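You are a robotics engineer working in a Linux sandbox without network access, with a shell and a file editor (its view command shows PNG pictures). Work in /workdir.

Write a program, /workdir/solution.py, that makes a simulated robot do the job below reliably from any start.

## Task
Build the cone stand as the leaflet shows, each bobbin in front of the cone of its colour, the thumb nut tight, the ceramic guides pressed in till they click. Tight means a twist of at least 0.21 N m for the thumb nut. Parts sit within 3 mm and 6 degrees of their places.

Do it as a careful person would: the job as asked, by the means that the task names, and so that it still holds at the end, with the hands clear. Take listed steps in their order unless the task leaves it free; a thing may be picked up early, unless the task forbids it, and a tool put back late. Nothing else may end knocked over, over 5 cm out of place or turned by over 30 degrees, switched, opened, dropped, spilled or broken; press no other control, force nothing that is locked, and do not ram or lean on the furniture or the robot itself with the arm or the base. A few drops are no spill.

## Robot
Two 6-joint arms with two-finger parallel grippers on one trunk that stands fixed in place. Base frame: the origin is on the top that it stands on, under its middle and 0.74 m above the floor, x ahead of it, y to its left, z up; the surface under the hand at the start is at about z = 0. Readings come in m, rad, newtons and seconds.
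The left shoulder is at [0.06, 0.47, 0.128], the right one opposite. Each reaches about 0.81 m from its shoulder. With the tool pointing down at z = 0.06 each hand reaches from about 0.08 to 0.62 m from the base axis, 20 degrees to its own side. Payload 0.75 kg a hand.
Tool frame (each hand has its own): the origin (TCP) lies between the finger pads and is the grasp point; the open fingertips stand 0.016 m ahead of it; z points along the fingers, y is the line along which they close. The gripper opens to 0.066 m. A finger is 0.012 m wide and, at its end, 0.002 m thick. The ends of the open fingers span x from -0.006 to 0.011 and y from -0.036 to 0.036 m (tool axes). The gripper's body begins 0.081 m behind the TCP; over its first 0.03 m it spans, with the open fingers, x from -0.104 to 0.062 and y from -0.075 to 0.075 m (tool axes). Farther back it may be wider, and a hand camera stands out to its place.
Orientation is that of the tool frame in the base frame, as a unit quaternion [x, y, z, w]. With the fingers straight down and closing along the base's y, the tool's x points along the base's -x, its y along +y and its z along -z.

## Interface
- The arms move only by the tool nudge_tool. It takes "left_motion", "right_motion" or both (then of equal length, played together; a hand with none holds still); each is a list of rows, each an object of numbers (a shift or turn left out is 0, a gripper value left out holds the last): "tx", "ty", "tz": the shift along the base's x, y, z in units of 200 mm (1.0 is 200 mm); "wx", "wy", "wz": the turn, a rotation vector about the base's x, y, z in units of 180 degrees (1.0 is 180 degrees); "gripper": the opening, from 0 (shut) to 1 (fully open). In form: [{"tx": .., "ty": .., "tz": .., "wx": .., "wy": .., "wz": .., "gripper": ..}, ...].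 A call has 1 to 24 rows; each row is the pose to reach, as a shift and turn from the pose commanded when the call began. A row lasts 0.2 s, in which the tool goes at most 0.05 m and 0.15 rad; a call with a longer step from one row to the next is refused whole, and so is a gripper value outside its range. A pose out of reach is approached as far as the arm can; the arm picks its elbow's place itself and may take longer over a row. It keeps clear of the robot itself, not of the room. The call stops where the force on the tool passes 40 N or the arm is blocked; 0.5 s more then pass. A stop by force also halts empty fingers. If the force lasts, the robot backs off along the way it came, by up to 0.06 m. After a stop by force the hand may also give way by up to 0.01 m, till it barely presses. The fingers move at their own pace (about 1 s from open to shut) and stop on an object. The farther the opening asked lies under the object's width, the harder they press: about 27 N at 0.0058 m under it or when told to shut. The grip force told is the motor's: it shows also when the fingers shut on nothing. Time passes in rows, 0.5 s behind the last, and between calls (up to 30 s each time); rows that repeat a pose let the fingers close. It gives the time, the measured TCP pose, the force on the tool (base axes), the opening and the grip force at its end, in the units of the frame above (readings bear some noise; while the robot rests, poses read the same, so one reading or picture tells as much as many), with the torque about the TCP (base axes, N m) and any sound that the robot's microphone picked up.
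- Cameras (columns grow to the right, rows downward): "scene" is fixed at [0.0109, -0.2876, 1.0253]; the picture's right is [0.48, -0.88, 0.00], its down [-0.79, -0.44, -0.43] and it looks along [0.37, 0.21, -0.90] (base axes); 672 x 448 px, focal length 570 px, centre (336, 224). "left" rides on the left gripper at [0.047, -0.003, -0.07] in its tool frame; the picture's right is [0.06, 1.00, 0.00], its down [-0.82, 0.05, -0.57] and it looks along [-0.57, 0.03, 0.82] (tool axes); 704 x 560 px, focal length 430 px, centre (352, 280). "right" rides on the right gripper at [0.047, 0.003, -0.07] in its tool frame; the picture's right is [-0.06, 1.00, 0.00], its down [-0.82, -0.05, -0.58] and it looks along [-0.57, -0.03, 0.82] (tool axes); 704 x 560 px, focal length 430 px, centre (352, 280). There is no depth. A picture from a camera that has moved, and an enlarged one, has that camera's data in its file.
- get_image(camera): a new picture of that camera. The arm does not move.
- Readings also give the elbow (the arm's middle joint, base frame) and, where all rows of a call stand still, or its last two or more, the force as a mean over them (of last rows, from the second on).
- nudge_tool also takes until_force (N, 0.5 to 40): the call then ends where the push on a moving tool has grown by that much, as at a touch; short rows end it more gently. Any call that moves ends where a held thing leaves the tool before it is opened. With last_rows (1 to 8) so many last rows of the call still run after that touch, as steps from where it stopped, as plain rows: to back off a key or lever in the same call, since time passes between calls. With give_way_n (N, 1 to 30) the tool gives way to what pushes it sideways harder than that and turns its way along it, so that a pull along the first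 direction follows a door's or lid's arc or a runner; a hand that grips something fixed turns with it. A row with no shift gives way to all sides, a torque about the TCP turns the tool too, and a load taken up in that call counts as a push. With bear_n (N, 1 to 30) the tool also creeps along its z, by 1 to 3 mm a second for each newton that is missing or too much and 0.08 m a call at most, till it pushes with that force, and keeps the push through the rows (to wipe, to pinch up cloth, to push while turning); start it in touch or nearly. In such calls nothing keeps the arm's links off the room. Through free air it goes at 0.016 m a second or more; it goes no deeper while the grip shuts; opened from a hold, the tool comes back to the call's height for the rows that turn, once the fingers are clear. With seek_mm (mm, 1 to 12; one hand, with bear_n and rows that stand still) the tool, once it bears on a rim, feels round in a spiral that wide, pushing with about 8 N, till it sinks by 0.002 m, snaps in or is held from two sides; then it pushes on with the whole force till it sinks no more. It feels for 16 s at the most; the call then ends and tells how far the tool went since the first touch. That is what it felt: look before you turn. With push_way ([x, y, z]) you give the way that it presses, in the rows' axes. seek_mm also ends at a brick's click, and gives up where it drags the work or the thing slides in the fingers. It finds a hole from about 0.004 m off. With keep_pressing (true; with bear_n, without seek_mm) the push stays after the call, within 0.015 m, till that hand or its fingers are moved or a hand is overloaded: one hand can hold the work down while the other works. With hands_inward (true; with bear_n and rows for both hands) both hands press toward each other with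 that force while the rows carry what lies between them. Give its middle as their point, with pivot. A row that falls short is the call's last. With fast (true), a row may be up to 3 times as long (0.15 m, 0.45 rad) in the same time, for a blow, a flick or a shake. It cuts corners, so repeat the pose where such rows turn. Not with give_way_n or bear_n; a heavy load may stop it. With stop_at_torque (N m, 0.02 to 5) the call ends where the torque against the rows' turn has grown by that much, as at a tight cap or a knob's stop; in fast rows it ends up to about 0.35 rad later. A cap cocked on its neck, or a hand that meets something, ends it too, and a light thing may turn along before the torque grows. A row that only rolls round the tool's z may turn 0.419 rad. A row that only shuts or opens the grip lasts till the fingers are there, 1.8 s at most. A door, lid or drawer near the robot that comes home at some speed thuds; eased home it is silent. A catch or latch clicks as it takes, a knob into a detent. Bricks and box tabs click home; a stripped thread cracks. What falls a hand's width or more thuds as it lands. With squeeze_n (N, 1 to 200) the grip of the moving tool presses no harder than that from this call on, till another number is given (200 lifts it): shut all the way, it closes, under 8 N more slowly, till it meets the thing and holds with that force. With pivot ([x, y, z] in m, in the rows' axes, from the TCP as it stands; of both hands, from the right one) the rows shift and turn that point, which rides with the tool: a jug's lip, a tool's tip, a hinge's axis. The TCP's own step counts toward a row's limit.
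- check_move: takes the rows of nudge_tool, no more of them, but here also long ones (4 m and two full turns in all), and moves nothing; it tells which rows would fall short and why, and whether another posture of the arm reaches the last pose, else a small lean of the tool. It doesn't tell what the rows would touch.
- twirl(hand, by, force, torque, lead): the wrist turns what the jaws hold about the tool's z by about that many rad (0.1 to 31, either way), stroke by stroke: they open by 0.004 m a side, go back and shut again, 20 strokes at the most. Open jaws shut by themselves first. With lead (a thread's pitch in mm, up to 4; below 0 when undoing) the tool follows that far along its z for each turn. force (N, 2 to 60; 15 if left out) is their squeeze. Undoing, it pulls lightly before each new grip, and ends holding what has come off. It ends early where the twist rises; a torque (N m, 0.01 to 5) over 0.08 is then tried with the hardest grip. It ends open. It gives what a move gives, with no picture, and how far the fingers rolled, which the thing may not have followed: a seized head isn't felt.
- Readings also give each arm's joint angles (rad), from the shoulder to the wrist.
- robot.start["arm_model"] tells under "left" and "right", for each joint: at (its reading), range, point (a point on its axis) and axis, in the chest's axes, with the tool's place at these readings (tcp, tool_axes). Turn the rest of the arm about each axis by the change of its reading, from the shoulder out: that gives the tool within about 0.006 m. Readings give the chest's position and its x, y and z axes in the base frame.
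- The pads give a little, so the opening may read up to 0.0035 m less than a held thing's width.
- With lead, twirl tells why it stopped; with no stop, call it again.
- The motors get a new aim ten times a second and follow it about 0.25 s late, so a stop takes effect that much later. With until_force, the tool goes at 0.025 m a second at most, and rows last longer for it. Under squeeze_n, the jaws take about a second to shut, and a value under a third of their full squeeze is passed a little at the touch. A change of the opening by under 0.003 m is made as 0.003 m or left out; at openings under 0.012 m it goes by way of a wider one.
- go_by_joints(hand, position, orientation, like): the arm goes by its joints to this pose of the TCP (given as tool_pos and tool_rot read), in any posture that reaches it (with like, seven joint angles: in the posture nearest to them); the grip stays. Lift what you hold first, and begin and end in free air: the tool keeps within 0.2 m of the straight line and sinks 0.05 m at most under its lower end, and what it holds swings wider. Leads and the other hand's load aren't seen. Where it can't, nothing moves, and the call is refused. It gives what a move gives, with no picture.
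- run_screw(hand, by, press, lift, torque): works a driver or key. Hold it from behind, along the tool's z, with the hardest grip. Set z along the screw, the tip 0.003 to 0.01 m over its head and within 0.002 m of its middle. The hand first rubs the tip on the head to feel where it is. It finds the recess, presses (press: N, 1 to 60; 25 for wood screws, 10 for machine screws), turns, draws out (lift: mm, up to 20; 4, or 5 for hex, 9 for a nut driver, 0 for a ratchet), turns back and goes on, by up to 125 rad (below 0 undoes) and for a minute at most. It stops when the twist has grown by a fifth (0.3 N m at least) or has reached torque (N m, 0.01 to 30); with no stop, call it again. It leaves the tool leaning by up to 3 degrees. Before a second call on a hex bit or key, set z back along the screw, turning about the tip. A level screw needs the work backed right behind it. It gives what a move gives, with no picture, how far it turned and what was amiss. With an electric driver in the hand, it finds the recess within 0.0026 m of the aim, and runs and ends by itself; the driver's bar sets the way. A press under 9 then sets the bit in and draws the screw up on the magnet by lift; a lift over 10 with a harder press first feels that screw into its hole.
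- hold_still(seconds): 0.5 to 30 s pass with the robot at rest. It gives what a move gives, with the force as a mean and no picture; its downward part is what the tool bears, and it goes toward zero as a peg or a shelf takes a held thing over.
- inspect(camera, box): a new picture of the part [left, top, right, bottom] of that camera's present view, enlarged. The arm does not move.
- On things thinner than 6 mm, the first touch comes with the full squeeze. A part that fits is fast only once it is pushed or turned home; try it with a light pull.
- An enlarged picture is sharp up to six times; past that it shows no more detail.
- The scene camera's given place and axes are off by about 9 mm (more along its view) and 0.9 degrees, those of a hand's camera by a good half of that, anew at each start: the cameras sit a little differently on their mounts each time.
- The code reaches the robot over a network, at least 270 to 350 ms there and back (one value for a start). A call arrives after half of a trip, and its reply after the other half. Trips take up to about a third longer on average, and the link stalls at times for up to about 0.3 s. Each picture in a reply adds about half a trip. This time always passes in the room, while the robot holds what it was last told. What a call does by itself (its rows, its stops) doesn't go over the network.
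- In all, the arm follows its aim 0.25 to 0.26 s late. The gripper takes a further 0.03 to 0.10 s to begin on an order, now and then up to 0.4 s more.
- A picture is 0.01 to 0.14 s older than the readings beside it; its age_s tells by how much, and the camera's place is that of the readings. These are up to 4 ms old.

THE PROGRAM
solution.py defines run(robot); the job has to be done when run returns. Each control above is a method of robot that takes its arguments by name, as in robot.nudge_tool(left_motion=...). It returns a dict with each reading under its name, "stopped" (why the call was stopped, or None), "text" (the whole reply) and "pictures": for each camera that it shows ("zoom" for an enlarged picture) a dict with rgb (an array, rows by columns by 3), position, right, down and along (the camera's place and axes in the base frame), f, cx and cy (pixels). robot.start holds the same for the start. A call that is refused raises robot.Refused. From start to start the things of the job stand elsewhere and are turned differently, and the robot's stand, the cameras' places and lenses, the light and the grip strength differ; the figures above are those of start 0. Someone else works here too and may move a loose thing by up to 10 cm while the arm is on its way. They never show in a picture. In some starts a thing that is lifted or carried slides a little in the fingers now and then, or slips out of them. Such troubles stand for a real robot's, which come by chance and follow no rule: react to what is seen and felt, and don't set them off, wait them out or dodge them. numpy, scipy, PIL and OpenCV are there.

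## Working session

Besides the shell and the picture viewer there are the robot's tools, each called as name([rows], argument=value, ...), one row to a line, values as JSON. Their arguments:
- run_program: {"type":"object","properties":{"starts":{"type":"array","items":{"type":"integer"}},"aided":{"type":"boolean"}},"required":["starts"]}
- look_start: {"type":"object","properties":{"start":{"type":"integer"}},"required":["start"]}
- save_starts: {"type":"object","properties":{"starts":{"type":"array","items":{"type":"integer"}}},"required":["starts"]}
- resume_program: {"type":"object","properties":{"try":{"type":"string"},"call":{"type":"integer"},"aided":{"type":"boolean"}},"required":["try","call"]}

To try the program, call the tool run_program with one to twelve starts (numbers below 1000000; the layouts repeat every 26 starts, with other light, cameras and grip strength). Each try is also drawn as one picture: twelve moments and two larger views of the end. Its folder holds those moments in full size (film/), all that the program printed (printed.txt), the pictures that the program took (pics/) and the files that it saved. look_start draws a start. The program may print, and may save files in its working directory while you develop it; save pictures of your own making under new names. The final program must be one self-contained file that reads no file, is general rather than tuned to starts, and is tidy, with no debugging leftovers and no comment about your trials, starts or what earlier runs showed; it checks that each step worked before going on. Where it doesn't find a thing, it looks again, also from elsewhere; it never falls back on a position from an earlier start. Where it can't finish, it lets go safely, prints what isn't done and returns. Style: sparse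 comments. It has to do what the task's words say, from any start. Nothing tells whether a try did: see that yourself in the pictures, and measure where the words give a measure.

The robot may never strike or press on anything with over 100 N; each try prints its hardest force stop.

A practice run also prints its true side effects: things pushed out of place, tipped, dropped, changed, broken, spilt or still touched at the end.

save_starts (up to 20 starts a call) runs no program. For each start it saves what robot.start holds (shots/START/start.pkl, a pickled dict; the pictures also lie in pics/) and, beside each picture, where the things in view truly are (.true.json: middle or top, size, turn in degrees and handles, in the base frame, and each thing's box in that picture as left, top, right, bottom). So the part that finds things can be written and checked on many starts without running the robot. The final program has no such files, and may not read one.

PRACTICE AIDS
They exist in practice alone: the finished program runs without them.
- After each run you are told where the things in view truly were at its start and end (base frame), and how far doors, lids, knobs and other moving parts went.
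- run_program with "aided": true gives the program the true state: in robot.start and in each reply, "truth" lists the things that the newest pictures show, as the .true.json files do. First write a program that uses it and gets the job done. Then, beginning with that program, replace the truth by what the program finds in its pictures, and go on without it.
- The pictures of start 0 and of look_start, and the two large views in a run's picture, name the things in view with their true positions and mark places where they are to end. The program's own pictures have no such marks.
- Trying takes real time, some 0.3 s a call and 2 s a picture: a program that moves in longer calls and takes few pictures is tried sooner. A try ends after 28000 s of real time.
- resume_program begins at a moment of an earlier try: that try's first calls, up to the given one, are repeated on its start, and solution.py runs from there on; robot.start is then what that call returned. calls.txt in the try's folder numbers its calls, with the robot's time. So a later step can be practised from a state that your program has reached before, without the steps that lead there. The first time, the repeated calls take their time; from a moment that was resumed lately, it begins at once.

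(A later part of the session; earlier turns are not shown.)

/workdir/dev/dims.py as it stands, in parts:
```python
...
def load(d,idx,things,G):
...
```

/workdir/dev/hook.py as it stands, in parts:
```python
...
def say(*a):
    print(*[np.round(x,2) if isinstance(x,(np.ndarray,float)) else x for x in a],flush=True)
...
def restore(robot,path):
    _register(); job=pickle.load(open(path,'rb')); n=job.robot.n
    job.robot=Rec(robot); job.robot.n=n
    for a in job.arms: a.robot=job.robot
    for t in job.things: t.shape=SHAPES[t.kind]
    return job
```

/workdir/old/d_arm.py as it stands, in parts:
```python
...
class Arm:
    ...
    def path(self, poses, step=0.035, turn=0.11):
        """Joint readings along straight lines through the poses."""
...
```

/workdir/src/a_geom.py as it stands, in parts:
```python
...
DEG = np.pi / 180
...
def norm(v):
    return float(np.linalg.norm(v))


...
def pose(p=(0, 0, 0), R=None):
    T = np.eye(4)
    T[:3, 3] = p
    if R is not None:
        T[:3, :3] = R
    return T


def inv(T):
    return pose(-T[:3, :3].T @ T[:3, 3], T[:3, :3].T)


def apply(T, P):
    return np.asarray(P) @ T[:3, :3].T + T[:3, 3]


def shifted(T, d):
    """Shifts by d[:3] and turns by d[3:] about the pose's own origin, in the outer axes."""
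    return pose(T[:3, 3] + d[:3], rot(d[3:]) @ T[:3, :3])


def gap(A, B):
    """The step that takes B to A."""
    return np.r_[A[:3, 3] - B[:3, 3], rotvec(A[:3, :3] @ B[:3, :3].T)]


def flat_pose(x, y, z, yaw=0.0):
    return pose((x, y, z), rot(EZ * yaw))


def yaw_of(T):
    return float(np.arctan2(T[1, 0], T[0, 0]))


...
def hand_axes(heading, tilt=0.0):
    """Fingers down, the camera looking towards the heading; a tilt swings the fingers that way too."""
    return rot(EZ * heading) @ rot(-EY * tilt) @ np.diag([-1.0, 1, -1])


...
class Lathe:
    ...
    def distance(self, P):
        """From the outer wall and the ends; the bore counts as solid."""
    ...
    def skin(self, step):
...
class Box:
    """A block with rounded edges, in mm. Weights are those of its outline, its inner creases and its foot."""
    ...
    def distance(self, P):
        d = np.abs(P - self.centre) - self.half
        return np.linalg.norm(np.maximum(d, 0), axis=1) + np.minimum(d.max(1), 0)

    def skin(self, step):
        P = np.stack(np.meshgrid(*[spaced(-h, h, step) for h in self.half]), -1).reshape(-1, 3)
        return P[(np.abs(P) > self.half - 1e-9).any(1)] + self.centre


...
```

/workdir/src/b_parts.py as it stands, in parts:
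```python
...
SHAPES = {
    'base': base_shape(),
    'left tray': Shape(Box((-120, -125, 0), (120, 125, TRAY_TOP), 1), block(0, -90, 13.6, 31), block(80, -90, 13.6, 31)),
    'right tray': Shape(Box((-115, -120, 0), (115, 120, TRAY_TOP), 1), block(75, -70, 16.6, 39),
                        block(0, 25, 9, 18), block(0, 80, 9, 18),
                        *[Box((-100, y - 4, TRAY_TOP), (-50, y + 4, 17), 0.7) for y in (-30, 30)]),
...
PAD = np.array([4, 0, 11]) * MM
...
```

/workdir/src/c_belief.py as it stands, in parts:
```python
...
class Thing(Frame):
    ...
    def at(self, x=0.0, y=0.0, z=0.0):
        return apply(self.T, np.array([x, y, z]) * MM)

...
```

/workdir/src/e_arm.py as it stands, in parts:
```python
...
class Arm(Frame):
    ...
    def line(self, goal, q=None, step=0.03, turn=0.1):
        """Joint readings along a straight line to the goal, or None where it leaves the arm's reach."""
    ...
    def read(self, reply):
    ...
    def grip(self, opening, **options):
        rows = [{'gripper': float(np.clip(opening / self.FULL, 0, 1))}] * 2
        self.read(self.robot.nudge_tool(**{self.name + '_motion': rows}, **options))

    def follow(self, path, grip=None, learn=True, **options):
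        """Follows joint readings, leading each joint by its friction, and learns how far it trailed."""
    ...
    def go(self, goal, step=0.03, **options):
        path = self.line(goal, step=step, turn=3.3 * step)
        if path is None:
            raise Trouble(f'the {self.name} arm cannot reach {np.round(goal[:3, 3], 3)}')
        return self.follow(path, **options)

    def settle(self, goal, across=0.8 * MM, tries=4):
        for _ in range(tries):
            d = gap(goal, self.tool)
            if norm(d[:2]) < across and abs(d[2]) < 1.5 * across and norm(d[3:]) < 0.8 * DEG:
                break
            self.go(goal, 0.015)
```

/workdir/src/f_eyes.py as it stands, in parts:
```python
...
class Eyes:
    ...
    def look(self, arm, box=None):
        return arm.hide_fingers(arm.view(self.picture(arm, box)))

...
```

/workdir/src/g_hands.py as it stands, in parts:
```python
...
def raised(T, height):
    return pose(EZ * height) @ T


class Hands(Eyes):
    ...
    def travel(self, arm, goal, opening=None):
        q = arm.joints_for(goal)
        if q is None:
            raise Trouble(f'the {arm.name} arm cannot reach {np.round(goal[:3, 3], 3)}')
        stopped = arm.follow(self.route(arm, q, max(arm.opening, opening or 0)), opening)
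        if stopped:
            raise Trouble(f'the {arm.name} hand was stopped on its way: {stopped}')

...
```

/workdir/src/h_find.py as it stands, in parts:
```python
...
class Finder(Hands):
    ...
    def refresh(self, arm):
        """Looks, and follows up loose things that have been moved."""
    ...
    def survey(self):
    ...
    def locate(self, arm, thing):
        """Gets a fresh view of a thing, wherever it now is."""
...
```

```bash
cd /workdir; cat src/g_hands.py src/h_find.py; cat dev/hook.py dev/e3.py dev/vis.py dev/data.py dev/build.py dev/mont.py
```

```text
# ---------------------------------------------------------------- moving about

def raised(T, height):
    return pose(EZ * height) @ T


class Hands(Eyes):
    """Finds free ways for the hands and what they hold."""

    def __init__(self, robot):
        super().__init__(robot)
        self.pole = unit(np.array(robot.start['pictures']['scene']['position']) - 0.08 * EZ)
        self.back = 0.5

    def room(self, P, margin=0.0, ignore=(), most=0.03):
        """How far points are from the table, the camera's pole, the leaflet and the known things."""
        margin = margin + np.zeros(len(P))
        up = P - 0.08 * EZ
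        pole = np.linalg.norm(up - np.maximum(up @ self.pole, 0)[:, None] * self.pole, axis=1) - 0.03
        foot = np.hypot(np.hypot(P[:, 0], P[:, 1]), np.maximum(P[:, 2] - 0.08, 0)) - 0.05
        leaflet = (self.back - P[:, 0]) * np.cos(27 * DEG) + P[:, 2] * np.sin(27 * DEG)
        least = min(most, (np.min([pole, foot, leaflet] + ([] if 'table' in ignore else [P[:, 2]]), 0) - margin).min())
        for thing in self.known():
            if thing not in ignore:
                T, shape = thing.T, thing.shape
                local = (P - T[:3, 3]) @ T[:3, :3]
                near = np.maximum(shape.low - local, local - shape.high).max(1) - margin < least
                if near.any():
                    least = min(least, (shape.distance(local[near]) - margin[near]).min())
        return least

    def hand_room(self, arm, T, opening, ignore=(), q=None):
        P, margin = hand_points(opening)
        P = apply(T, P)
        if q is not None:
            joints = arm.chain(q)[1]
            P = np.vstack([P, np.linspace(joints[2], T[:3, 3] - 0.2 * T[:3, 2], 10)])
            margin = np.r_[margin, np.full(10, 0.045)]
        return self.room(P, margin, (*ignore, arm.load))

    def way_room(self, arm, q, opening):
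        T = arm.tool_at(q)
        room = self.hand_room(arm, T, opening, q=q)
        if arm.load:
            room = min(room, self.room(apply(T @ arm.load.local, arm.load.shape.skin), ignore=[arm.load]))
        return room

    def lifted(self, arm, q, level):
        """A way straight up to a level, drawn in towards the shoulder where the arm is too short."""
        T = arm.tool_at(q)
        if level <= T[2, 3]:
            return [q]
        inwards = unit((arm.shoulder - T[:3, 3]) * (1, 1, 0))
        for pull in (0, 0.015, 0.03, 0.06, 0.1):
            path = arm.line(pose(inwards * pull + EZ * (level - T[2, 3])) @ T, q)
            if path:
                return [q] + path
        return None

    def route(self, arm, goal, opening, wanted=0.016):
        """Up, across and down again, as low as leaves room."""
        ends = [self.way_room(arm, q, opening) for q in (arm.q, goal)]
        best, lowest = (-1.0, None), min(arm.tool[2, 3], arm.tool_at(goal)[2, 3])
        for level in np.arange(lowest, 0.37, 0.025):
            up, down = self.lifted(arm, arm.q, level), self.lifted(arm, goal, level)
            if not up or not down:
                continue
            d = gap(arm.tool_at(down[-1]), arm.tool_at(up[-1]))
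            n = int(max(1, np.ceil(norm(d[:3]) / 0.03), np.ceil(np.abs(down[-1] - up[-1]).max() / 0.11)))
            across = list(np.linspace(up[-1], down[-1], n + 1)[1:])
            spare = 1.0
            for i, q in enumerate(across):
                allowed = [wanted] + [ends[0] + 0.004 * (i + 1)] * (len(up) == 1) + [ends[1] + 0.004 * (n - i - 1)] * (len(down) == 1)
                spare = min(spare, self.way_room(arm, q, opening) - min(allowed))
                if spare < best[0]:
                    break
            else:
                for leg, end in ((up, ends[0]), (down, ends[1])):
                    spare = min([spare] + [self.way_room(arm, q, opening) - min(end - MM, wanted / 2) for q in leg[1:]])
                if spare > best[0]:
                    best = spare, up[1:] + up[1:][-1:] + across + down[::-1][:-1] + down[:len(down) > 1]
                if spare > -0.1 * MM:
                    break
        if best[0] < -wanted / 2:
            raise Trouble(f'no free way for the {arm.name} hand')
        return best[1]

    def travel(self, arm, goal, opening=None):
        q = arm.joints_for(goal)
        if q is None:
            raise Trouble(f'the {arm.name} arm cannot reach {np.round(goal[:3, 3], 3)}')
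        stopped = arm.follow(self.route(arm, q, max(arm.opening, opening or 0)), opening)
        if stopped:
            raise Trouble(f'the {arm.name} hand was stopped on its way: {stopped}')

    def viewpoints(self, arm, target, distance):
        """Free poses from which the camera has the target well before it, the handiest first."""
        poses = []
        for turn in np.array([0, -30, 30, -60, 60, -90, 90]) * DEG:
            for tilt in np.array([0, 15, 30]) * DEG:
                R = hand_axes(0.6 * arm.bearing(target) + turn, tilt)
                eye = target - R @ (-np.sin(20 * DEG), 0, np.cos(20 * DEG)) * distance
                T = pose(eye - R @ arm.camera.local[:3, 3], R)
                if 0.27 < arm.stretch(T) < 0.575:
                    poses.append((abs(turn) + 2 * tilt, T))
        for _, T in sorted(poses, key=lambda p: p[0]):
            q = arm.joints_for(T)
            if q is not None and self.way_room(arm, q, arm.FULL) > 0.02:
                yield T
# ---------------------------------------------------------------- finding things

class Finder(Hands):
    """Moves the cameras till things are found."""

    SURVEY_LEVEL = 0.26

    def rise(self, arm):
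        arm.follow(self.lifted(arm, arm.q, self.SURVEY_LEVEL) or [arm.q], arm.FULL)

    def park(self, arm):
        place = arm.shoulder * (1, 0.9, 0) + (0.17, 0, self.SURVEY_LEVEL)
        self.travel(arm, pose(place, hand_axes(0.0)), arm.FULL)

    def view_of(self, arm, target, distance, nth=0):
        """Takes the camera to the nth handiest place before a target and refreshes all that it shows."""
        for n, T in enumerate(self.viewpoints(arm, np.asarray(target, float), distance)):
            if n >= nth:
                try:
                    self.travel(arm, T, arm.FULL)
                except Trouble:
                    continue
                return self.refresh(arm)
        return None

    def refresh(self, arm):
        """Looks, and follows up loose things that have been moved."""
        view = self.look(arm)
        view.shown, missing = self.track(view)
        for thing in missing:
            if not thing.fitted and not thing.rides_on(arm) and self.in_view(view, thing) > 0.6:
                self.look_round(view, thing)
        return view

    def look_round(self, view, thing):
        """Hunts in this view round the place where the thing last was."""
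        centre = thing.middle
        for radius in (0.12,) if thing.large else (0.04, 0.13):
            if self.hunt(view, thing, centre, radius):
                view.shown.append(thing)
                return True
        return False

    def search(self, arm, thing, centre, radius):
        """Looks at a region from one place after another."""
        ring = [(np.cos(a), np.sin(a)) for a in np.array([90, 270, 180, 0, 135, 225]) * DEG]
        places = [((0, 0), 0), ((0, 0), 3)] + [(way, 0) for way in ring] + [((0, 0), 6)]
        for way, nth in places:
            target = np.r_[np.array(centre[:2]) + 0.7 * radius * np.array(way), 0]
            view = self.view_of(arm, target, 0.37 if thing.large else 0.28, nth)
            if view and (thing.known or self.hunt(view, thing, (target + np.r_[centre[:2], 0]) / 2, radius)):
                return view
        raise Trouble(f'the {thing.kind} is nowhere to be seen')

    def survey(self):
        for arm in self.arms:
            self.rise(arm)
            if not self.find_fingers(arm, self.picture(arm)):
                self.park(arm)
                if not self.find_fingers(arm, self.picture(arm)):
                    raise Trouble(f'the {arm.name} camera does not show its fingers')
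        self.park(self.left)
        self.search(self.right, self.base, (0.35, -0.1), 0.18)
        for arm, centre in ((self.right, (0.37, -0.37)), (self.left, (0.35, 0.2))):
            self.survey_tray(arm, centre)
            self.view_of(arm, (self.base.middle + 2 * self.trays[arm].middle) / 3 * (1, 1, 0), 0.3, 1)
            self.park(arm)

    def survey_tray(self, arm, centre):
        tray = self.trays[arm]
        self.search(arm, tray, centre, 0.15)
        parts = []
        for kind, x, y, z, turn in TRAYS[tray.kind]:
            part = self.add(kind)
            part.arm, part.home = arm, flat_pose(x * MM, y * MM, z * MM, turn * DEG)
            part.put(tray.T @ part.home, doubt((1.5, 1.5, 0.5), (0.3, 0.3, 2 * (kind in HEADINGS))), tray)
            parts.append(part)
        self.mark_leaflet()
        shown = self.view_of(arm, tray.at(20), 0.35).shown
        for part in parts:
            if part not in shown:
                shown += self.locate(arm, part).shown
        self.mark_leaflet()

    def mark_leaflet(self):
        """The leaflet stands behind all else."""
        self.back = max(apply(t.T, t.shape.skin)[:, 0].max() for t in self.known()) + 0.01

    def locate(self, arm, thing):
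        """Gets a fresh view of a thing, wherever it now is."""
        for nth in (0, 2):
            view = self.view_of(arm, thing.middle, 0.33 if thing.large else 0.22, nth)
            if view and (thing in view.shown or self.look_round(view, thing)):
                return view
        thing.known = False
        return self.search(arm, thing, thing.middle, 0.16)
"""development only: logging, overlays and checkpoints"""
import os,pickle,time,sys
class Rec:
    def __init__(s,robot): s.r=robot; s.start=robot.start; s.Refused=robot.Refused; s.n=0; s.log=open('log.txt','w'); s.last=None
    def __getattr__(s,name):
        f=getattr(s.r,name)
        def call(**k):
            r=f(**k); s.n+=1; s.last=r
            if 'truth' in r and r['truth']: s.truth=r['truth']
            t=r['text']; extra=[l for l in t.split('\n') if any(w in l.lower() for w in('sound','stop','click','thud','heard','short'))]
            s.log.write(f"{s.n} {name} { {a:(len(b) if isinstance(b,list) and 'motion' in a else b) for a,b in k.items()} } t={r.get('t')} {r['stopped']} {extra}\n"); s.log.flush()
            if r['stopped'] or extra: print('   >>',s.n,name,r['stopped'],extra)
            return r
        return call
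    def __getstate__(s): return {'n':s.n}
    def __setstate__(s,d): s.__dict__.update(d)
def _overlay(view,fit,text):
    im=(255*(view.rgb[:,:,::-1]/255.)**.8).astype(np.uint8)
    if fit is not None and hasattr(fit,'uv'):
        for p,mm in zip(fit.uv,fit.match): cv2.circle(im,(int(p[0]*16),int(p[1]*16)),14,(0,255,0) if mm>.5 else (255,0,255),-1,cv2.LINE_AA,4)
    im=np.ascontiguousarray(im[::-1,::-1]); cv2.putText(im,text,(4,18),0,.55,(0,255,255),1,cv2.LINE_AA); return im
def say(*a):
    print(*[np.round(x,2) if isinstance(x,(np.ndarray,float)) else x for x in a],flush=True)
np.set_printoptions(linewidth=200,suppress=True)
os.makedirs('ov',exist_ok=True); os.makedirs('ck',exist_ok=True)
def wrap_method(cls,name):
    def deco(f):
        old=getattr(cls,name); setattr(cls,name,lambda self,*a,**k:f(old,self,*a,**k))
    return deco
@wrap_method(Eyes,'picture')
def _(old,self,arm,box=None):
    p=old(self,arm,box); self.pic=self.robot.n
    cv2.imwrite(f'ov/{self.pic:04d}.jpg',np.ascontiguousarray(p['rgb'][::-1,::-1,::-1]))
    return p
@wrap_method(Eyes,'accept')
def _(old,self,fit):
    old(self,fit); cv2.imwrite(f'ov/{self.pic:04d}.jpg',_overlay(fit.view,fit,f'{self.pic} {fit.score:.2f} z{norm(fit.z):.1f}'))
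    self.last_fit=(fit.score,norm(fit.z))
@wrap_method(Eyes,'track')
def _(old,self,view,*a,**k):
    t=time.process_time(); shown,missing=old(self,view,*a,**k)
    say(f'  [{self.pic}] track %.2f z%.1f {time.process_time()-t:.1f}s'%self.last_fit,' '.join(f'{x.kind[:4]}{x.support*100:.0f}' for x in shown),*[f'MISS {x.kind} {x.support:.2f}' for x in missing])
    return shown,missing
@wrap_method(Eyes,'hunt')
def _(old,self,view,thing,centre,radius,*a,**k):
    t=time.process_time(); ok=old(self,view,thing,centre,radius,*a,**k)
    say(f'  [{self.pic}] hunt {thing.kind} r{radius} {ok} {time.process_time()-t:.1f}s',np.array(sorted([x[1] for x in self.tried])[::-1][:3]),*([thing.middle*1e3,'tilt',angle_between(thing.axis,EZ)/DEG,thing.colour] if ok else []))
    return ok
def _register():
    import types
    m=types.ModuleType('sol'); m.__dict__.update(globals()); sys.modules['sol']=m
    for v in list(globals().values()):
        if isinstance(v,type) and v.__module__==_register.__module__: v.__module__='sol'
    return m
_MOD=_register.__module__
def checkpoint(job,name):
    _register(); job.tried=[]
    pickle.dump(job,open(f'ck/{name}.pkl','wb')); say(f'== checkpoint {name} call {job.robot.n} cpu {time.process_time():.0f}')
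def restore(robot,path):
    _register(); job=pickle.load(open(path,'rb')); n=job.robot.n
    job.robot=Rec(robot); job.robot.n=n
    for a in job.arms: a.robot=job.robot
    for t in job.things: t.shape=SHAPES[t.kind]
    return job
def run(robot):
    job=Finder(Rec(robot)); job.survey(); checkpoint(job,'survey')
    for t in job.things: say(t.kind,t.middle*1e3,angle_between(t.axis,EZ)/DEG,t.colour,t.known)
    pics=[]
    for t in job.things:
        if t.kind in('guide','holder') and t.axis[2]<.5 or t.kind in('nut',):
            for nth in (0,4,8,11):
                v=job.view_of(t.arm,t.middle,.15,nth)
                if v is not None:
                    z=job.zoom(v,t.middle,t.shape.radius*1.6); pics.append(dict(kind=t.kind,rgb=z.rgb,f=z.f,c=z.c,T=z.T,blocked=z.blocked,P=t.T,n=job.pic,id=t.slot.start))
            job.rise(t.arm); job.park(t.arm)
    pickle.dump(pics,open('zooms.pkl','wb'))
    arm=job.right; b=job.base
    job.locate(arm,b)
    best=None
    for k in range(4):
      for tilt in (0,10,20,30):
        R=hand_axes(yaw_of(b.T)+k*np.pi/2,tilt*DEG); T=pose(b.at(0,10,26)-R@PAD,R)
        if arm.stretch(raised(T,.05))<.58 and arm.joints_for(T) is not None:
            r=job.hand_room(arm,T,.05); say(k,tilt,r*1e3)
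            if r>1e-3 and (best is None or tilt<best[0]): best=tilt,T
    T=best[1]; job.travel(arm,raised(T,.05),.05); job.refresh(arm)
    T=pose(b.at(0,10,26)-T[:3,:3]@PAD,T[:3,:3]); arm.settle(raised(T,.02)); arm.go(T,.01); arm.settle(T); say('err',gap(T,arm.tool)*1e3); job.refresh(arm)
    arm.read(job.robot.hold_still(seconds=1)); say('F',arm.force)
    arm.grip(0); say('open',arm.opening*1e3,arm.reply['right_grip_force']); job.refresh(arm)
    q0=arm.q.copy()
    for i in range(1,9):
        arm.follow(arm.line(raised(T,.005*i)),learn=False); arm.read(job.robot.hold_still(seconds=.5)); say(i,gap(arm.tool,T)*1e3,arm.force)
    job.look(arm); job.robot.get_image(camera='scene')
    arm.follow(arm.line(raised(T,0),step=.005),learn=False); arm.grip(.05); arm.go(raised(T,.06))
import sys,pickle,time,glob,json
for f in sorted(glob.glob('/workdir/src/*.py')): exec(compile(open(f).read(),f,'exec'))
np.set_printoptions(linewidth=200,suppress=True,precision=2)
def overlay(view,bodies,scale=1,fit=None,crop=None,gamma=0.8,text=None):
    im=(255*(view.rgb[:,:,::-1]/255.)**gamma).astype(np.uint8)
    im[view.blocked]=im[view.blocked]//2+np.array([30,0,0],np.uint8)
    if fit is not None and hasattr(fit,'uv'): uv,m=fit.uv,fit.match
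    else:
        P,t,w,o=trace(view,bodies,4); uv=view.project(P); m=np.ones(len(uv))
    if crop is not None:
        x0,y0,x1,y1=[int(c) for c in crop]; x0=max(x0,0); y0=max(y0,0); im=im[y0:y1,x0:x1]; uv=uv-[x0,y0]
    im=cv2.resize(im,None,fx=scale,fy=scale,interpolation=cv2.INTER_CUBIC if scale>1 else cv2.INTER_AREA)
    for p,mm in zip(uv,m):
        q=(p+.5)*scale-.5
        cv2.circle(im,(int(q[0]*16),int(q[1]*16)),12,(0,255,0) if mm>.5 else (255,0,255),-1,cv2.LINE_AA,4)
    im=np.ascontiguousarray(im[::-1,::-1] if view.h!=448 else im)
    if text is not None: cv2.putText(im,str(text),(4,16),0,.5,(0,255,255),1)
    return im
def montage(ims,nc=2,name='/workdir/v/a.png'):
    H=max(i.shape[0] for i in ims); W=max(i.shape[1] for i in ims)
    ims=[cv2.copyMakeBorder(i,0,H-i.shape[0],0,W-i.shape[1],0) for i in ims]
    while len(ims)%nc: ims.append(ims[0]*0)
    cv2.imwrite(name,np.vstack([np.hstack(ims[i:i+nc]) for i in range(0,len(ims),nc)]))
class Fake:
    def __init__(s,start): s.start=start
exec(open('/workdir/dev/vis.py').read())
SET=(0,1,2,5,8,11,12,14,16,19,22,24)
def dataset(s,run='009'):
    d=pickle.load(open(f'/workdir/runs/{run}_start{s}/data.pkl','rb')); P=d['pics']
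    st={**P[0]['read'],'text':'','pictures':{'left':P[0],'right':P[1]}}
    return st,P
def viewof(E,p):
    arm=getattr(E,p['cam']); arm.read({**p['read'],'text':''}); return arm,arm.hide_fingers(arm.view(p))
KIND={'cone stand base':'base','square mast':'mast','spindle':'spindle','cone dish':'dish','felt pad':'felt','cone holder':'holder','brown thread cone':'cone','blue thread cone':'cone','large brown bobbin':'bobbin','large blue bobbin':'bobbin','guide arm':'guide arm','thick washer':'washer','thumb nut':'nut'}
import glob,sys
src='\n\n'.join(open(f).read() for f in sorted(glob.glob('/workdir/src/*.py')))
if len(sys.argv)>1:
    src+='\n\n'+'\n'.join(open(a).read() for a in sys.argv[1:])
open('/workdir/solution.py','w').write(src)
import sys,pickle,cv2,numpy as np
d=pickle.load(open(sys.argv[1]+'/data.pkl','rb'))
idx=[int(i) for i in sys.argv[2].split(',')]
nc=int(sys.argv[3]) if len(sys.argv)>3 else 2
g=float(sys.argv[4]) if len(sys.argv)>4 else 1
ims=[]
for i in idx:
    p=d['pics'][i]; im=p['rgb'][:,:,::-1]
    if p['cam']!='scene': im=im[::-1,::-1]
    im=(255*(im/255.)**g).astype(np.uint8)
    c=np.zeros((560,704,3),np.uint8); c[:im.shape[0],:im.shape[1]]=im[:560,:704]
    cv2.putText(c,f"{i} {p['tag']}",(5,20),0,.6,(0,255,0),1); ims.append(c)
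while len(ims)%nc: ims.append(ims[0]*0)
cv2.imwrite('v/a.png',np.vstack([np.hstack(ims[i:i+nc]) for i in range(0,len(ims),nc)]))
```

```bash
cd /workdir; head -30 runs/010_start24/calls.txt | cut -c1-150; tail -42 runs/010_start24/printed.txt | cut -c1-220; ls runs/010_start24
```

```text
1 1.8 s nudge_tool
2 2.1 s get_image
3 4.3 s nudge_tool
4 4.7 s get_image
5 8.9 s nudge_tool
6 11.1 s nudge_tool
7 11.4 s get_image
8 21.7 s nudge_tool
9 22.1 s get_image
10 25.9 s nudge_tool
11 26.3 s get_image
12 37.9 s nudge_tool
13 38.3 s get_image
14 41.1 s nudge_tool
15 43.8 s nudge_tool
16 44.2 s get_image
17 47.5 s nudge_tool
18 47.9 s get_image
19 51.4 s nudge_tool
20 51.8 s get_image
21 84.0 s nudge_tool
22 84.4 s get_image
23 89.0 s nudge_tool
24 92.3 s nudge_tool
25 92.7 s get_image
26 93.7 s inspect
27 96.7 s nudge_tool
28 97.1 s get_image
29 98.1 s inspect
30 102.2 s nudge_tool
  [31] track 0.73 z2.6 0.3s base67 righ87 nut60 guid77
  [35] track 0.75 z2.2 0.6s righ87 mast66 wash70 nut65 guid61 MISS bobbin 0.32 MISS guide 0.32
  [40] track 0.71 z1.9 0.8s righ75 bobb58 mast87 guid82 wash71 nut68 guid65 guid41 MISS bobbin 0.12
  [43] track 0.69 z1.6 0.8s base65 righ75 bobb53 bobb56 guid72 wash66 nut67 guid61 MISS guide 0.37
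  [43] hunt guide r0.04 False 11.9s [0.48 0.44 0.35]
  [43] hunt guide r0.13 False 31.7s [0.42 0.41 0.37]
  [46] track 0.73 z2.2 0.3s base63 righ81 mast69 guid75 wash67 nut66 guid65
  [49] track 0.73 z2.5 0.5s righ73 bobb48 bobb68 mast81 guid79 wash61 nut68 guid82
  [54] track 0.77 z2.5 0.5s left81 spin78 dish77 dish78 hold63 cone78 cone82 MISS holder 0.11
  [54] hunt holder r0.04 False 7.7s [0.32 0.31 0.3 ]
  [54] hunt holder r0.13 False 24.5s [0.4  0.4  0.31]
  [59] track 0.79 z2.3 0.4s base77 left85 righ88 nut70 guid70 spin76 felt78
0 0 6.2
0 10 5.37
0 20 4.73
0 30 4.31
1 0 6.2
1 10 5.37
1 20 4.73
1 30 4.31
2 0 6.2
2 10 5.37
2 20 4.73
2 30 4.31
3 0 6.2
3 10 5.37
3 20 4.73
3 30 4.31
  [62] track 0.81 z3.3 0.3s base81
err [ 0.15 -0.37 -0.03  0.73 -0.02  0.13]
  [67] track 0.78 z1.6 0.3s base73
F [ 3.79  3.69 -0.77]
open 28.6 31.6
  [70] track 0.77 z0.5 0.3s base74
1 [-0.19 -1.07 -0.23 -2.37  2.37  1.27] [  1.96   2.87 -14.12]
2 [ -1.34  -2.02   0.59 -11.22   7.13  -0.85] [  0.22  -1.62 -19.51]
3 [ -2.54  -2.94   1.23 -17.64  14.26   0.89] [  0.18  -0.63 -23.75]
4 [ -4.12  -4.35   2.56 -26.07  24.57   0.13] [ -0.94  -1.25 -25.24]
5 [ -5.89  -6.23   4.28 -39.15  36.4    1.2 ] [ -0.89  -1.07 -27.58]
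6 [ -5.36  -5.83   6.9  -41.08  38.8   -0.68] [ -2.35  -2.74 -29.71]
7 [ -6.96  -6.3    7.89 -48.45  46.57   3.88] [ -2.69  -2.59 -31.01]
8 [ -6.77  -6.61  10.09 -51.85  49.74  -1.92] [ -0.3   -0.17 -31.49]
calls.txt
ck
film
film.png
log.txt
ov
pics
printed.txt
solution.py
zooms.pkl
```

```bash
cd /workdir; cat > dev/e4.py <<'EOF'
def run(robot):
    job=restore(robot,'/workdir/runs/010_start24/ck/survey.pkl')
    arm=job.right; b=job.base
    job.locate(arm,b); say('base',b.T[:3,3]*1e3,yaw_of(b.T)/DEG)
    for t in job.trays.values(): say('tray',t.T[:3,3]*1e3,yaw_of(t.T)/DEG)
    k=round(-yaw_of(b.T)/(np.pi/2))
    R=hand_axes(yaw_of(b.T)+k*np.pi/2,0); T=pose(b.at(0,10,26)-R@PAD,R)
    job.travel(arm,raised(T,.05),.05); job.refresh(arm)
    T=pose(b.at(0,10,26)-T[:3,:3]@PAD,T[:3,:3]); arm.settle(raised(T,.02)); arm.go(T,.01); arm.settle(T)
    arm.grip(0); say('open',arm.opening*1e3,arm.reply['right_grip_force'])
    for i in range(1,15):
        s=arm.follow(arm.line(pose((-.01*i,0,0.002*min(i,5)))@T,step=.01),learn=False); arm.read(job.robot.hold_still(seconds=.5)); say(i,gap(arm.tool,T)*1e3,arm.force,arm.opening*1e3)
        if s: break
    job.look(arm); job.robot.get_image(camera='scene')
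    arm.follow([arm.q],learn=False); say(gap(arm.tool,T)*1e3,arm.force)
    arm.grip(.05); arm.go(raised(arm.tool,.06))
EOF
python3 dev/build.py dev/hook.py dev/e4.py
```

```text
(no output)
```

resume_program(try="010_start24", call=23)

```text
start 24: the program ran to its end; ended at 164 s after 41 calls; force stops 0; side effects: none; picture: runs/011_start24/film.png
truly, at the start (base frame, m): cone stand base middle [0.362, -0.158, 0.021], turned 160.0 degrees; square mast middle [0.465, -0.477, 0.121], turned -86.0 degrees; spindle middle [0.355, 0.04, 0.062], turned 90.0 degrees; cone dish middle [0.355, 0.215, 0.015], turned 90.0 degrees; felt pad middle [0.273, 0.112, 0.02], turned 90.0 degrees; cone holder middle [0.277, 0.235, 0.027], turned 90.0 degrees; brown thread cone middle [0.44, 0.125, 0.05], turned 90.0 degrees; large brown bobbin middle [0.392, -0.498, 0.015], turned 94.0 degrees; spindle middle [0.435, 0.04, 0.062], turned 90.0 degrees; cone dish middle [0.355, 0.125, 0.015], turned 90.0 degrees; felt pad middle [0.273, 0.034, 0.02], turned 90.0 degrees; cone holder middle [0.204, 0.243, 0.011], turned -113.0 degrees; blue thread cone middle [0.44, 0.215, 0.05], turned 90.0 degrees; large blue bobbin middle [0.388, -0.443, 0.015], turned 94.0 degrees; guide arm middle [0.311, -0.419, 0.022], turned -86.0 degrees; thick washer middle [0.455, -0.403, 0.019], turned 94.0 degrees
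truly, at the end (base frame, m): cone stand base middle [0.233, -0.162, 0.021], turned 157.0 degrees; square mast middle [0.465, -0.477, 0.121], turned -86.0 degrees; spindle middle [0.355, 0.04, 0.062], turned 90.0 degrees; cone dish middle [0.355, 0.215, 0.015], turned 90.0 degrees; felt pad middle [0.273, 0.112, 0.02], turned 90.0 degrees; cone holder middle [0.277, 0.235, 0.027], turned 90.0 degrees; brown thread cone middle [0.44, 0.125, 0.05], turned 90.0 degrees; large brown bobbin middle [0.392, -0.498, 0.015], turned 94.0 degrees; spindle middle [0.435, 0.04, 0.062], turned 90.0 degrees; cone dish middle [0.355, 0.125, 0.015], turned 90.0 degrees; felt pad middle [0.273, 0.034, 0.02], turned 90.0 degrees; cone holder middle [0.204, 0.243, 0.011], turned -113.0 degrees; blue thread cone middle [0.44, 0.215, 0.05], turned 90.0 degrees; large blue bobbin middle [0.388, -0.443, 0.015], turned 94.0 degrees; guide arm middle [0.311, -0.419, 0.022], turned -86.0 degrees; thick washer middle [0.455, -0.403, 0.019], turned 94.0 degrees
  [25] track 0.79 z2.4 0.8s base77 left87 righ87 wash64 nut74 guid71 spin71 felt77 MISS guide 0.29
  [25] hunt guide r0.04 False 2.0s [0.41 0.4  0.38]
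  [25] hunt guide r0.13 False 6.5s [0.34 0.33 0.29]
base [ 360.75 -156.69   -1.  ] 160.83
tray [348.98 131.29   0.  ] 0.74
tray [ 387.9  -411.72    0.  ] 5.13
  [27] track 0.79 z2.4 0.5s base78 righ77
open 28.6 32.6
1 [  0.53   0.54   0.62  10.64 -22.86  -3.13] [18.63 11.56 -6.67] 28.8
2 [ -8.91  -3.19   0.94   1.65 -21.61 -12.86] [17.45  7.29 -8.82] 28.6
3 [-17.71  -5.13   0.93  -6.98 -18.12 -18.2 ] [18.1   7.27 -8.63] 28.6
4 [-26.9   -6.83   1.32 -13.03 -11.64 -26.19] [ 18.27   6.03 -11.12] 28.6
5 [-38.21  -8.37   1.9  -19.18  -6.75 -33.85] [ 16.5    2.61 -12.28] 28.6
6 [-47.76  -7.09   2.06 -17.16 -11.39 -39.62] [ 17.59   4.89 -11.68] 28.6
7 [-57.91  -7.11   2.48 -21.78  -9.26 -39.27] [ 16.63   3.34 -12.28] 28.6
8 [-69.19  -5.75   2.82 -18.59 -10.68 -39.  ] [ 18.     7.77 -11.85] 28.6
9 [-78.65  -6.49   2.99 -21.18 -11.59 -38.52] [ 16.38   5.19 -12.47] 28.6
10 [-87.34  -6.42   3.2  -20.5  -10.08 -38.59] [ 17.82   5.77 -10.12] 28.6
11 [-97.95  -5.57   3.78 -17.72 -14.14 -37.82] [ 13.57   1.33 -15.02] 28.6
12 [-107.64   -5.47    4.04  -20.    -13.12  -35.65] [ 16.03   4.54 -12.93] 28.6
13 [-117.44   -4.64    4.37  -22.06  -18.06  -35.64] [ 16.77   5.14 -12.13] 28.6
14 [-129.62   -4.28    4.43  -21.75  -13.77  -31.32] [ 13.79   2.85 -15.08] 28.6
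[-129.92   -3.9     4.46  -21.73  -15.49  -31.24] [ 1.27  0.41 -8.21]
```

View /workdir/runs/011_start24/film.png

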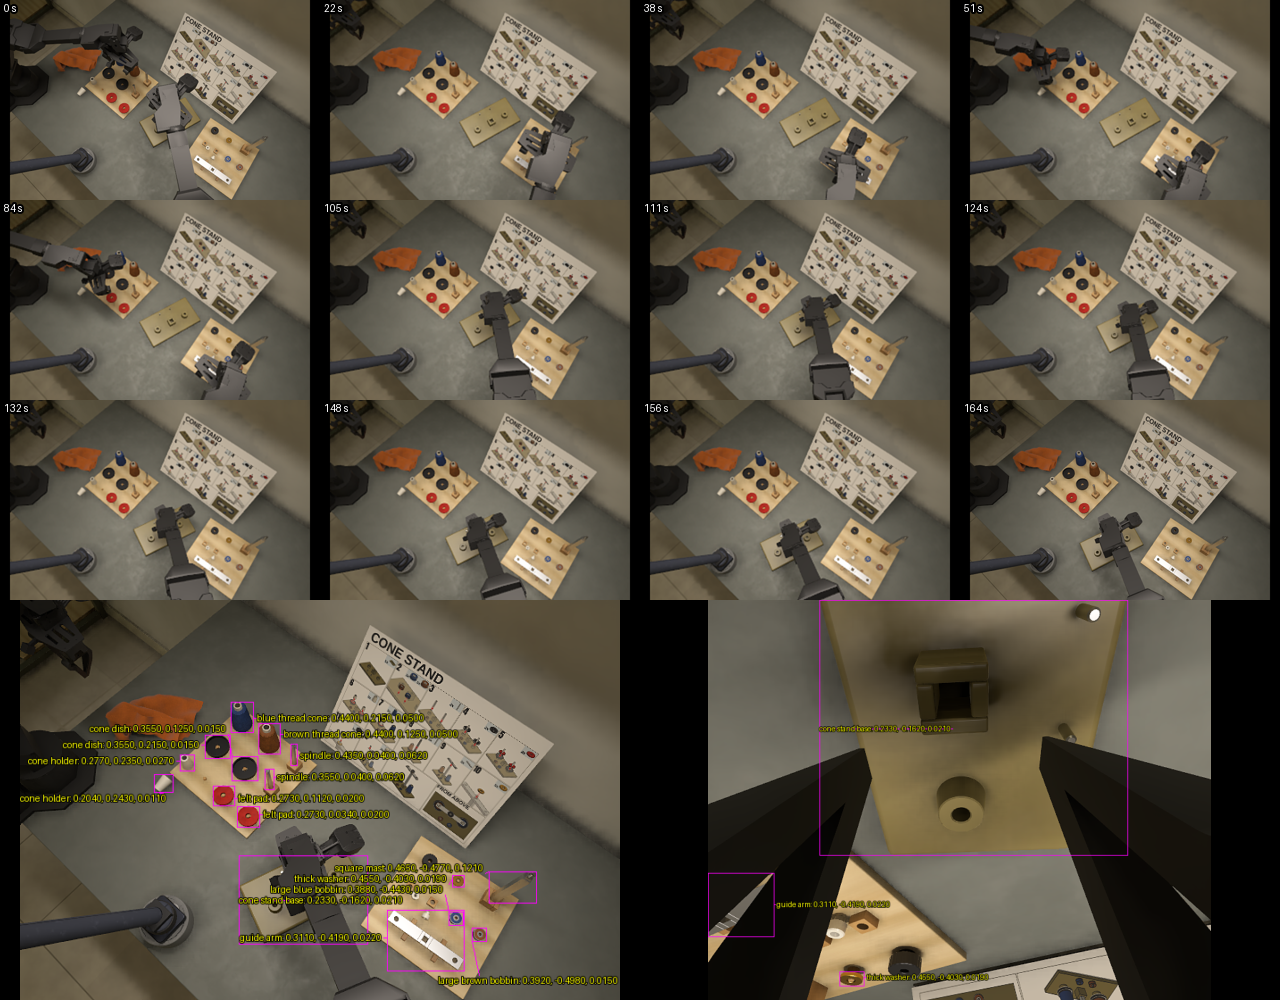

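```bash
cd /workdir
ls shots/0 shots/0/pics; python3 - <<'EOF'
import json,glob,numpy as np
for s in range(26):
    T={}
    for f in glob.glob(f'/workdir/shots/{s}/pics/*.true.json'):
        d=json.load(open(f)); d=d if isinstance(d,list) else d.get('things',d)
        for t in d: T[(t['name'],tuple(t.get('middle',t.get('top'))))]=t
    b=[t for t in T.values() if 'base' in t['name']]
    if s==0: print(b)
    print(s,[(np.round(t['middle'][:2],3).tolist(),t.get('turn_deg',t.get('turn'))) for t in b],'spin',[np.round(t['middle'][:2],3).tolist() for t in T.values() if t['name']=='spindle'],'mast',[(np.round(t['middle'][:2],3).tolist(),t.get('turn_deg',t.get('turn'))) for t in T.values() if 'mast' in t['name']],'hold',[np.round(t['middle'],3).tolist() for t in T.values() if 'holder' in t['name'] and abs(t['middle'][2]-.027)>.001])
EOF
```

```text
shots/0:
pics
start.pkl

shots/0/pics:
000_left.json
000_left.png
000_left.true.json
000_right.json
000_right.png
000_right.true.json
000_scene.json
000_scene.png
000_scene.true.jsonTraceback (most recent call last):
  File "<stdin>", line 6, in <module>
TypeError: 'NoneType' object is not iterable
```

```bash
cd /workdir; head -c 900 shots/0/pics/000_scene.true.json; echo; cat shots/1/pics/000_left.true.json | head -c 300
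```

```text
{"time_s": 0.0, "things": [{"name": "cone stand base", "centre": [0.331, -0.147, 0.021], "size": [0.24, 0.13, 0.042], "yaw": 31.0, "tilt": 0, "foot_top_z": [0.0, 0.042], "box": [319, 224, 395, 348]}, {"name": "square mast", "centre": [0.448, -0.493, 0.121], "size": [0.014, 0.014, 0.225], "yaw": -92.0, "tilt": 0, "foot_top_z": [0.009, 0.234], "box": [553, 271, 608, 315]}, {"name": "spindle", "centre": [0.331, 0.044, 0.062], "size": [0.01, 0.01, 0.105], "yaw": 81.0, "tilt": 0, "foot_top_z": [0.009, 0.114], "box": [260, 212, 270, 235]}, {"name": "cone dish", "centre": [0.358, 0.217, 0.015], "size": [0.058, 0.058, 0.011], "yaw": 81.0, "tilt": 0, "foot_top_z": [0.009, 0.02], "box": [187, 174, 217, 201]}, {"name": "felt pad", "centre": [0.261, 0.127, 0.02], "size": [0.048, 0.048, 0.006], "yaw": 81.0, "tilt": 0, "foot_top_z": [0.017, 0.023], "box": [199, 233, 224, 257]}, {"name": "cone holder",
{"time_s": 0.0, "things": [{"name": "cone stand base", "centre": [0.346, -0.155, 0.021], "size": [0.24, 0.13, 0.042], "yaw": -151.0, "tilt": 0, "foot_top_z": [0.0, 0.042], "box": [0, 89, 92, 236]}, {"name": "square mast", "centre": [0.457, -0.477, 0.121], "size": [0.014, 0.014, 0.225], "yaw": -85.0,
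```

```bash
cd /workdir; cat > dev/lay.py <<'EOF'
import json,glob,numpy as np
def truth(s):
    T={}
    for f in glob.glob(f'/workdir/shots/{s}/pics/*.true.json'):
        for t in json.load(open(f))['things'] or []: T[(t['name'],tuple(t['centre']))]=t
    return list(T.values())
if __name__=='__main__':
  for s in range(26):
    T=truth(s); g=lambda n:[t for t in T if n in t['name']]
    print(s,'base',[(t['centre'][:2],t['yaw']) for t in g('base')],'spin',[(t['centre'][:2],t['yaw']) for t in g('spindle')][:1],'mast',[(t['centre'][:2],t['yaw']) for t in g('mast')],[(t['name'][:9],t['centre'],t['tilt']) for t in T if t['tilt']>3])
EOF
python3 dev/lay.py
```

```text
0 base [([0.331, -0.147], 31.0)] spin [([0.331, 0.044], 81.0)] mast [([0.448, -0.493], -92.0)] []
1 base [([0.346, -0.155], -151.0)] spin [([0.353, 0.057], 87.0)] mast [([0.457, -0.477], -85.0)] []
2 base [([0.367, -0.016], 22.0)] spin [([0.355, 0.14], 90.0)] mast [([0.439, -0.385], -96.0)] [('cone hold', [0.274, 0.391, 0.011], 97)]
3 base [([0.403, -0.11], -95.0)] spin [([0.342, 0.103], 91.0)] mast [([0.445, -0.459], -90.0)] []
4 base [([0.37, -0.153], 44.0)] spin [([0.355, 0.04], 90.0)] mast [([0.444, -0.5], -93.0)] []
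5 base [([0.357, -0.152], 6.0)] spin [([0.355, 0.04], 90.0)] mast [([0.424, -0.476], -91.0)] [('cone hold', [0.507, 0.015, 0.011], 97)]
6 base [([0.337, -0.045], 20.0)] spin [([0.333, 0.124], 83.0)] mast [([0.449, -0.396], -90.0)] [('cone hold', [0.293, 0.371, 0.011], 97)]
7 base [([0.341, -0.158], 93.0)] spin [([0.355, 0.04], 90.0)] mast [([0.422, -0.505], -94.0)] []
8 base [([0.318, -0.109], -89.0)] spin [([0.355, 0.09], 90.0)] mast [([0.428, -0.453], -94.0)] [('cone hold', [0.262, 0.34, 0.011], 97)]
9 base [([0.341, -0.068], -92.0)] spin [([0.335, 0.144], 75.0)] mast [([0.435, -0.4], -90.0)] []
10 base [([0.321, -0.152], -99.0)] spin [([0.355, 0.04], 90.0)] mast [([0.449, -0.509], -91.0)] []
11 base [([0.35, -0.132], 9.0)] spin [([0.349, 0.04], 91.0)] mast [([0.435, -0.492], -82.0)] [('cone hold', [0.265, 0.28, 0.011], 97)]
12 base [([0.361, -0.199], 173.0)] spin [([0.344, 0.042], 84.0)] mast [([0.449, -0.505], -89.0)] []
13 base [([0.37, -0.066], -178.0)] spin [([0.355, 0.14], 90.0)] mast [([0.436, -0.397], -93.0)] []
14 base [([0.31, -0.004], 51.0)] spin [([0.345, 0.189], 86.0)] mast [([0.435, -0.35], -90.0)] []
15 base [([0.314, -0.116], -23.0)] spin [([0.355, 0.09], 90.0)] mast [([0.453, -0.441], -69.0)] []
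16 base [([0.319, -0.08], -156.0)] spin [([0.33, 0.126], 81.0)] mast [([0.429, -0.401], -87.0)] [('cone hold', [0.268, 0.369, 0.022], 23)]
17 base [([0.313, -0.063], -54.0)] spin [([0.355, 0.14], 90.0)] mast [([0.435, -0.4], -90.0)] []
18 base [([0.363, -0.111], 180.0)] spin [([0.316, 0.131], 74.0)] mast [([0.436, -0.39], -79.0)] []
19 base [([0.325, -0.089], -96.0)] spin [([0.355, 0.09], 90.0)] mast [([0.431, -0.433], -85.0)] [('cone hold', [0.253, 0.334, 0.011], 97)]
20 base [([0.394, -0.05], -57.0)] spin [([0.347, 0.156], 85.0)] mast [([0.465, -0.399], -84.0)] []
21 base [([0.33, -0.055], 112.0)] spin [([0.355, 0.14], 90.0)] mast [([0.44, -0.412], -89.0)] []
22 base [([0.324, 0.0], -162.0)] spin [([0.355, 0.19], 90.0)] mast [([0.438, -0.343], -85.0)] [('cone hold', [0.203, 0.398, 0.011], 97)]
23 base [([0.314, -0.057], -46.0)] spin [([0.355, 0.14], 90.0)] mast [([0.435, -0.4], -90.0)] []
24 base [([0.362, -0.158], 160.0)] spin [([0.355, 0.04], 90.0)] mast [([0.465, -0.477], -86.0)] [('cone hold', [0.204, 0.243, 0.011], 97)]
25 base [([0.385, -0.152], -175.0)] spin [([0.348, 0.049], 87.0)] mast [([0.433, -0.504], -87.0)] []
```

```bash
cd /workdir; cat > dev/t12.py <<'EOF'
exec(open('/workdir/dev/vis.py').read()); sys.path.insert(0,'/workdir/dev'); from lay import truth
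SL,SR=np.array([.06,.47]),np.array([.06,-.47])
out=Box((-120,-65,6),(120,65,6)).skin(.012); out=out[(np.abs(out[:,0])>.119)|(np.abs(out[:,1])>.064)]
for s in range(26):
    T=truth(s); g=lambda n:[t for t in T if n in t['name']]
    b=g('base')[0]; B=flat_pose(*b['centre'][:2],0,b['yaw']*DEG)
    sp=sorted(g('spindle'),key=lambda t:t['centre'][0])[0]; L=flat_pose(*sp['centre'][:2],0,(sp['yaw']-90)*DEG)@pose((0,.09,0))
    m=g('mast')[0]; R=flat_pose(*m['centre'][:2],0,(m['yaw']+90)*DEG)@pose((-.075,.07,0))
    def room(X):
        P=apply(X,out); return min(SHAPES['left tray'].solids[0].distance(apply(inv(L),P)).min(),SHAPES['right tray'].solids[0].distance(apply(inv(R),P)).min(),np.hypot(P[:,0],P[:,1]).min()-.06)
    res=[]
    for turns in ((0,),(0,-15,15,-30,30)):
      C=[]
      for x in np.arange(.15,.33,.01):
        for y in np.arange(-.16,.03,.01):
          for t in turns:
            X=flat_pose(x,y,0,yaw_of(B)+t*DEG); bo=apply(X,np.array([(-.068,.01,0),(.068,.01,0),(0,.01,0)]))[:,:2]
            dl=np.linalg.norm(bo[:2]-SL,axis=1).max(); dr=norm(bo[2]-SR)
            C.append((dl+4*max(dr-.44,0)+max(.2-bo[2,0],0)+.0005*abs(t),dl,dr,X,t))
      C.sort(key=lambda c:c[0]); r0=room(B)
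      for c,dl,dr,X,t in C:
        if room(X)<.012: continue
        ok=None
        for f in (0,.4,.7,1):
            V=pose(((X[0,3]-B[0,3])*f,0,0))@B
            rr=min(room(shifted(A,gap(Z,A)*u)) for A,Z in((B,V),(V,X)) for u in np.linspace(0,1,8))
            if rr>min(.01,r0-.001): ok=f; break
        if ok is not None: break
      res.append(f'({X[0,3]:.2f},{X[1,3]:.2f}) t{t} dl {dl:.3f} dr {dr:.3f} via {ok} room {rr*1e3:.0f}')
    print(s,f'{b["yaw"]:.0f} r0 {r0*1e3:.0f}',' | '.join(res))
EOF
export OMP_NUM_THREADS=1; python3 dev/t12.py
```

```text
0 31 r0 27 (0.21,-0.12) t0 dl 0.622 dr 0.387 via 0 room 19 | (0.20,-0.07) t-30 dl 0.568 dr 0.433 via 0 room 13
1 -151 r0 32 (0.20,-0.11) t0 dl 0.628 dr 0.380 via 0 room 21 | (0.20,-0.08) t-15 dl 0.582 dr 0.406 via 0 room 13
2 22 r0 16 (0.20,-0.06) t0 dl 0.551 dr 0.441 via 0 room 16 | (0.20,-0.06) t0 dl 0.551 dr 0.441 via 0 room 16
3 -95 r0 34 (0.19,-0.07) t0 dl 0.623 dr 0.423 via 0 room 18 | (0.19,-0.07) t0 dl 0.623 dr 0.423 via 0 room 18
4 44 r0 21 (0.21,-0.14) t0 dl 0.657 dr 0.366 via 0 room 15 | (0.20,-0.10) t-30 dl 0.581 dr 0.404 via 0 room 13
5 6 r0 54 (0.20,-0.09) t0 dl 0.581 dr 0.414 via 0 room 18 | (0.20,-0.09) t0 dl 0.581 dr 0.414 via 0 room 18
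6 20 r0 20 (0.20,-0.06) t0 dl 0.549 dr 0.441 via 0 room 16 | (0.20,-0.06) t0 dl 0.549 dr 0.441 via 0 room 16
7 93 r0 23 (0.16,-0.04) t0 dl 0.586 dr 0.439 via 1 room 13 | (0.16,-0.04) t0 dl 0.586 dr 0.439 via 1 room 13
8 -89 r0 20 (0.15,-0.04) t0 dl 0.587 dr 0.442 via 1 room 20 | (0.19,-0.06) t30 dl 0.608 dr 0.438 via 1 room 13
9 -92 r0 20 (0.18,-0.05) t0 dl 0.602 dr 0.439 via 0 room 20 | (0.19,-0.05) t-15 dl 0.600 dr 0.440 via 0 room 20
10 -99 r0 28 (0.18,-0.12) t0 dl 0.669 dr 0.372 via 0 room 13 | (0.15,-0.05) t15 dl 0.596 dr 0.433 via 1 room 15
11 9 r0 56 (0.20,-0.10) t0 dl 0.587 dr 0.404 via 0 room 21 | (0.20,-0.10) t0 dl 0.587 dr 0.404 via 0 room 21
12 173 r0 36 (0.20,-0.06) t0 dl 0.586 dr 0.423 via 0 room 17 | (0.20,-0.06) t0 dl 0.586 dr 0.423 via 0 room 17
13 -178 r0 62 (0.20,-0.05) t0 dl 0.567 dr 0.433 via 0 room 18 | (0.21,-0.05) t15 dl 0.556 dr 0.438 via 0 room 20
14 51 r0 22 (0.21,-0.06) t0 dl 0.585 dr 0.440 via 0.4 room 16 | (0.20,-0.06) t-30 dl 0.550 dr 0.441 via 0 room 16
15 -23 r0 33 (0.19,-0.06) t0 dl 0.582 dr 0.440 via 0 room 18 | (0.20,-0.06) t30 dl 0.552 dr 0.442 via 0 room 14
16 -156 r0 33 (0.20,-0.05) t0 dl 0.563 dr 0.435 via 0 room 15 | (0.20,-0.05) t0 dl 0.563 dr 0.435 via 0 room 15
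17 -54 r0 12 (0.20,-0.06) t0 dl 0.609 dr 0.441 via 0 room 12 | (0.19,-0.06) t30 dl 0.583 dr 0.440 via 0 room 12
18 180 r0 20 (0.20,-0.05) t0 dl 0.569 dr 0.433 via 0 room 20 | (0.21,-0.05) t15 dl 0.557 dr 0.438 via 0 room 19
19 -96 r0 18 (0.19,-0.08) t0 dl 0.633 dr 0.413 via 0 room 15 | (0.19,-0.07) t-15 dl 0.618 dr 0.420 via 0.4 room 11
20 -57 r0 28 (0.20,-0.06) t0 dl 0.610 dr 0.441 via 0 room 20 | (0.19,-0.06) t30 dl 0.585 dr 0.440 via 0 room 17
21 112 r0 24 (0.21,-0.05) t0 dl 0.610 dr 0.439 via 0 room 20 | (0.21,-0.05) t0 dl 0.610 dr 0.439 via 0 room 20
22 -162 r0 56 (0.21,-0.05) t0 dl 0.558 dr 0.438 via 0 room 20 | (0.21,-0.05) t0 dl 0.558 dr 0.438 via 0 room 20
23 -46 r0 22 (0.20,-0.06) t0 dl 0.604 dr 0.442 via 0 room 12 | (0.19,-0.06) t30 dl 0.574 dr 0.440 via 0 room 19
24 160 r0 27 (0.19,-0.06) t0 dl 0.594 dr 0.420 via 0 room 12 | (0.20,-0.07) t15 dl 0.593 dr 0.414 via 0 room 13
25 -175 r0 87 (0.20,-0.08) t0 dl 0.592 dr 0.405 via 0 room 19 | (0.20,-0.08) t0 dl 0.592 dr 0.405 via 0 room 19
```

```bash
cd /workdir; export OMP_NUM_THREADS=1; python3 - <<'EOF'
import cv2,numpy as np,glob
f=sorted(glob.glob('runs/010_start24/pics/*.png')); print([x.split('/')[-1] for x in f])
import pickle
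s=pickle.load(open('shots/0/start.pkl','rb')); print(np.round(s['arm_model']['right']['range'],2))
d=pickle.load(open('runs/009_start22/data.pkl','rb'))['pics']
ims=[np.ascontiguousarray(d[i]['rgb'][::-1,::-1,::-1]) for i in (4,9)]
cv2.imwrite('v/a.png',np.hstack(ims))
EOF
```

```text
['000_left.png', '000_right.png', '000_scene.png', '002_left.png', '004_right.png', '008_right.png', '011_right.png', '013_right.png', '016_right.png', '020_left.png', '022_left.png', '025_left.png', '028_left.png', '032_right.png', '033_zoom.png', '035_right.png', '036_zoom.png', '039_right.png', '040_zoom.png', '045_right.png', '046_zoom.png', '051_right.png', '052_zoom.png', '055_right.png', '056_zoom.png', '059_right.png', '060_zoom.png', '063_right.png', '064_zoom.png', '069_left.png', '070_zoom.png', '075_right.png', '079_right.png', '084_right.png', '088_right.png', '106_right.png', '107_scene.png']
[[-3.05  3.05]
 [-1.82  1.22]
 [ 0.    0.  ]
 [ 0.03  3.11]
 [-3.05  3.05]
 [-1.83  2.2 ]
 [-3.05  3.05]]
```

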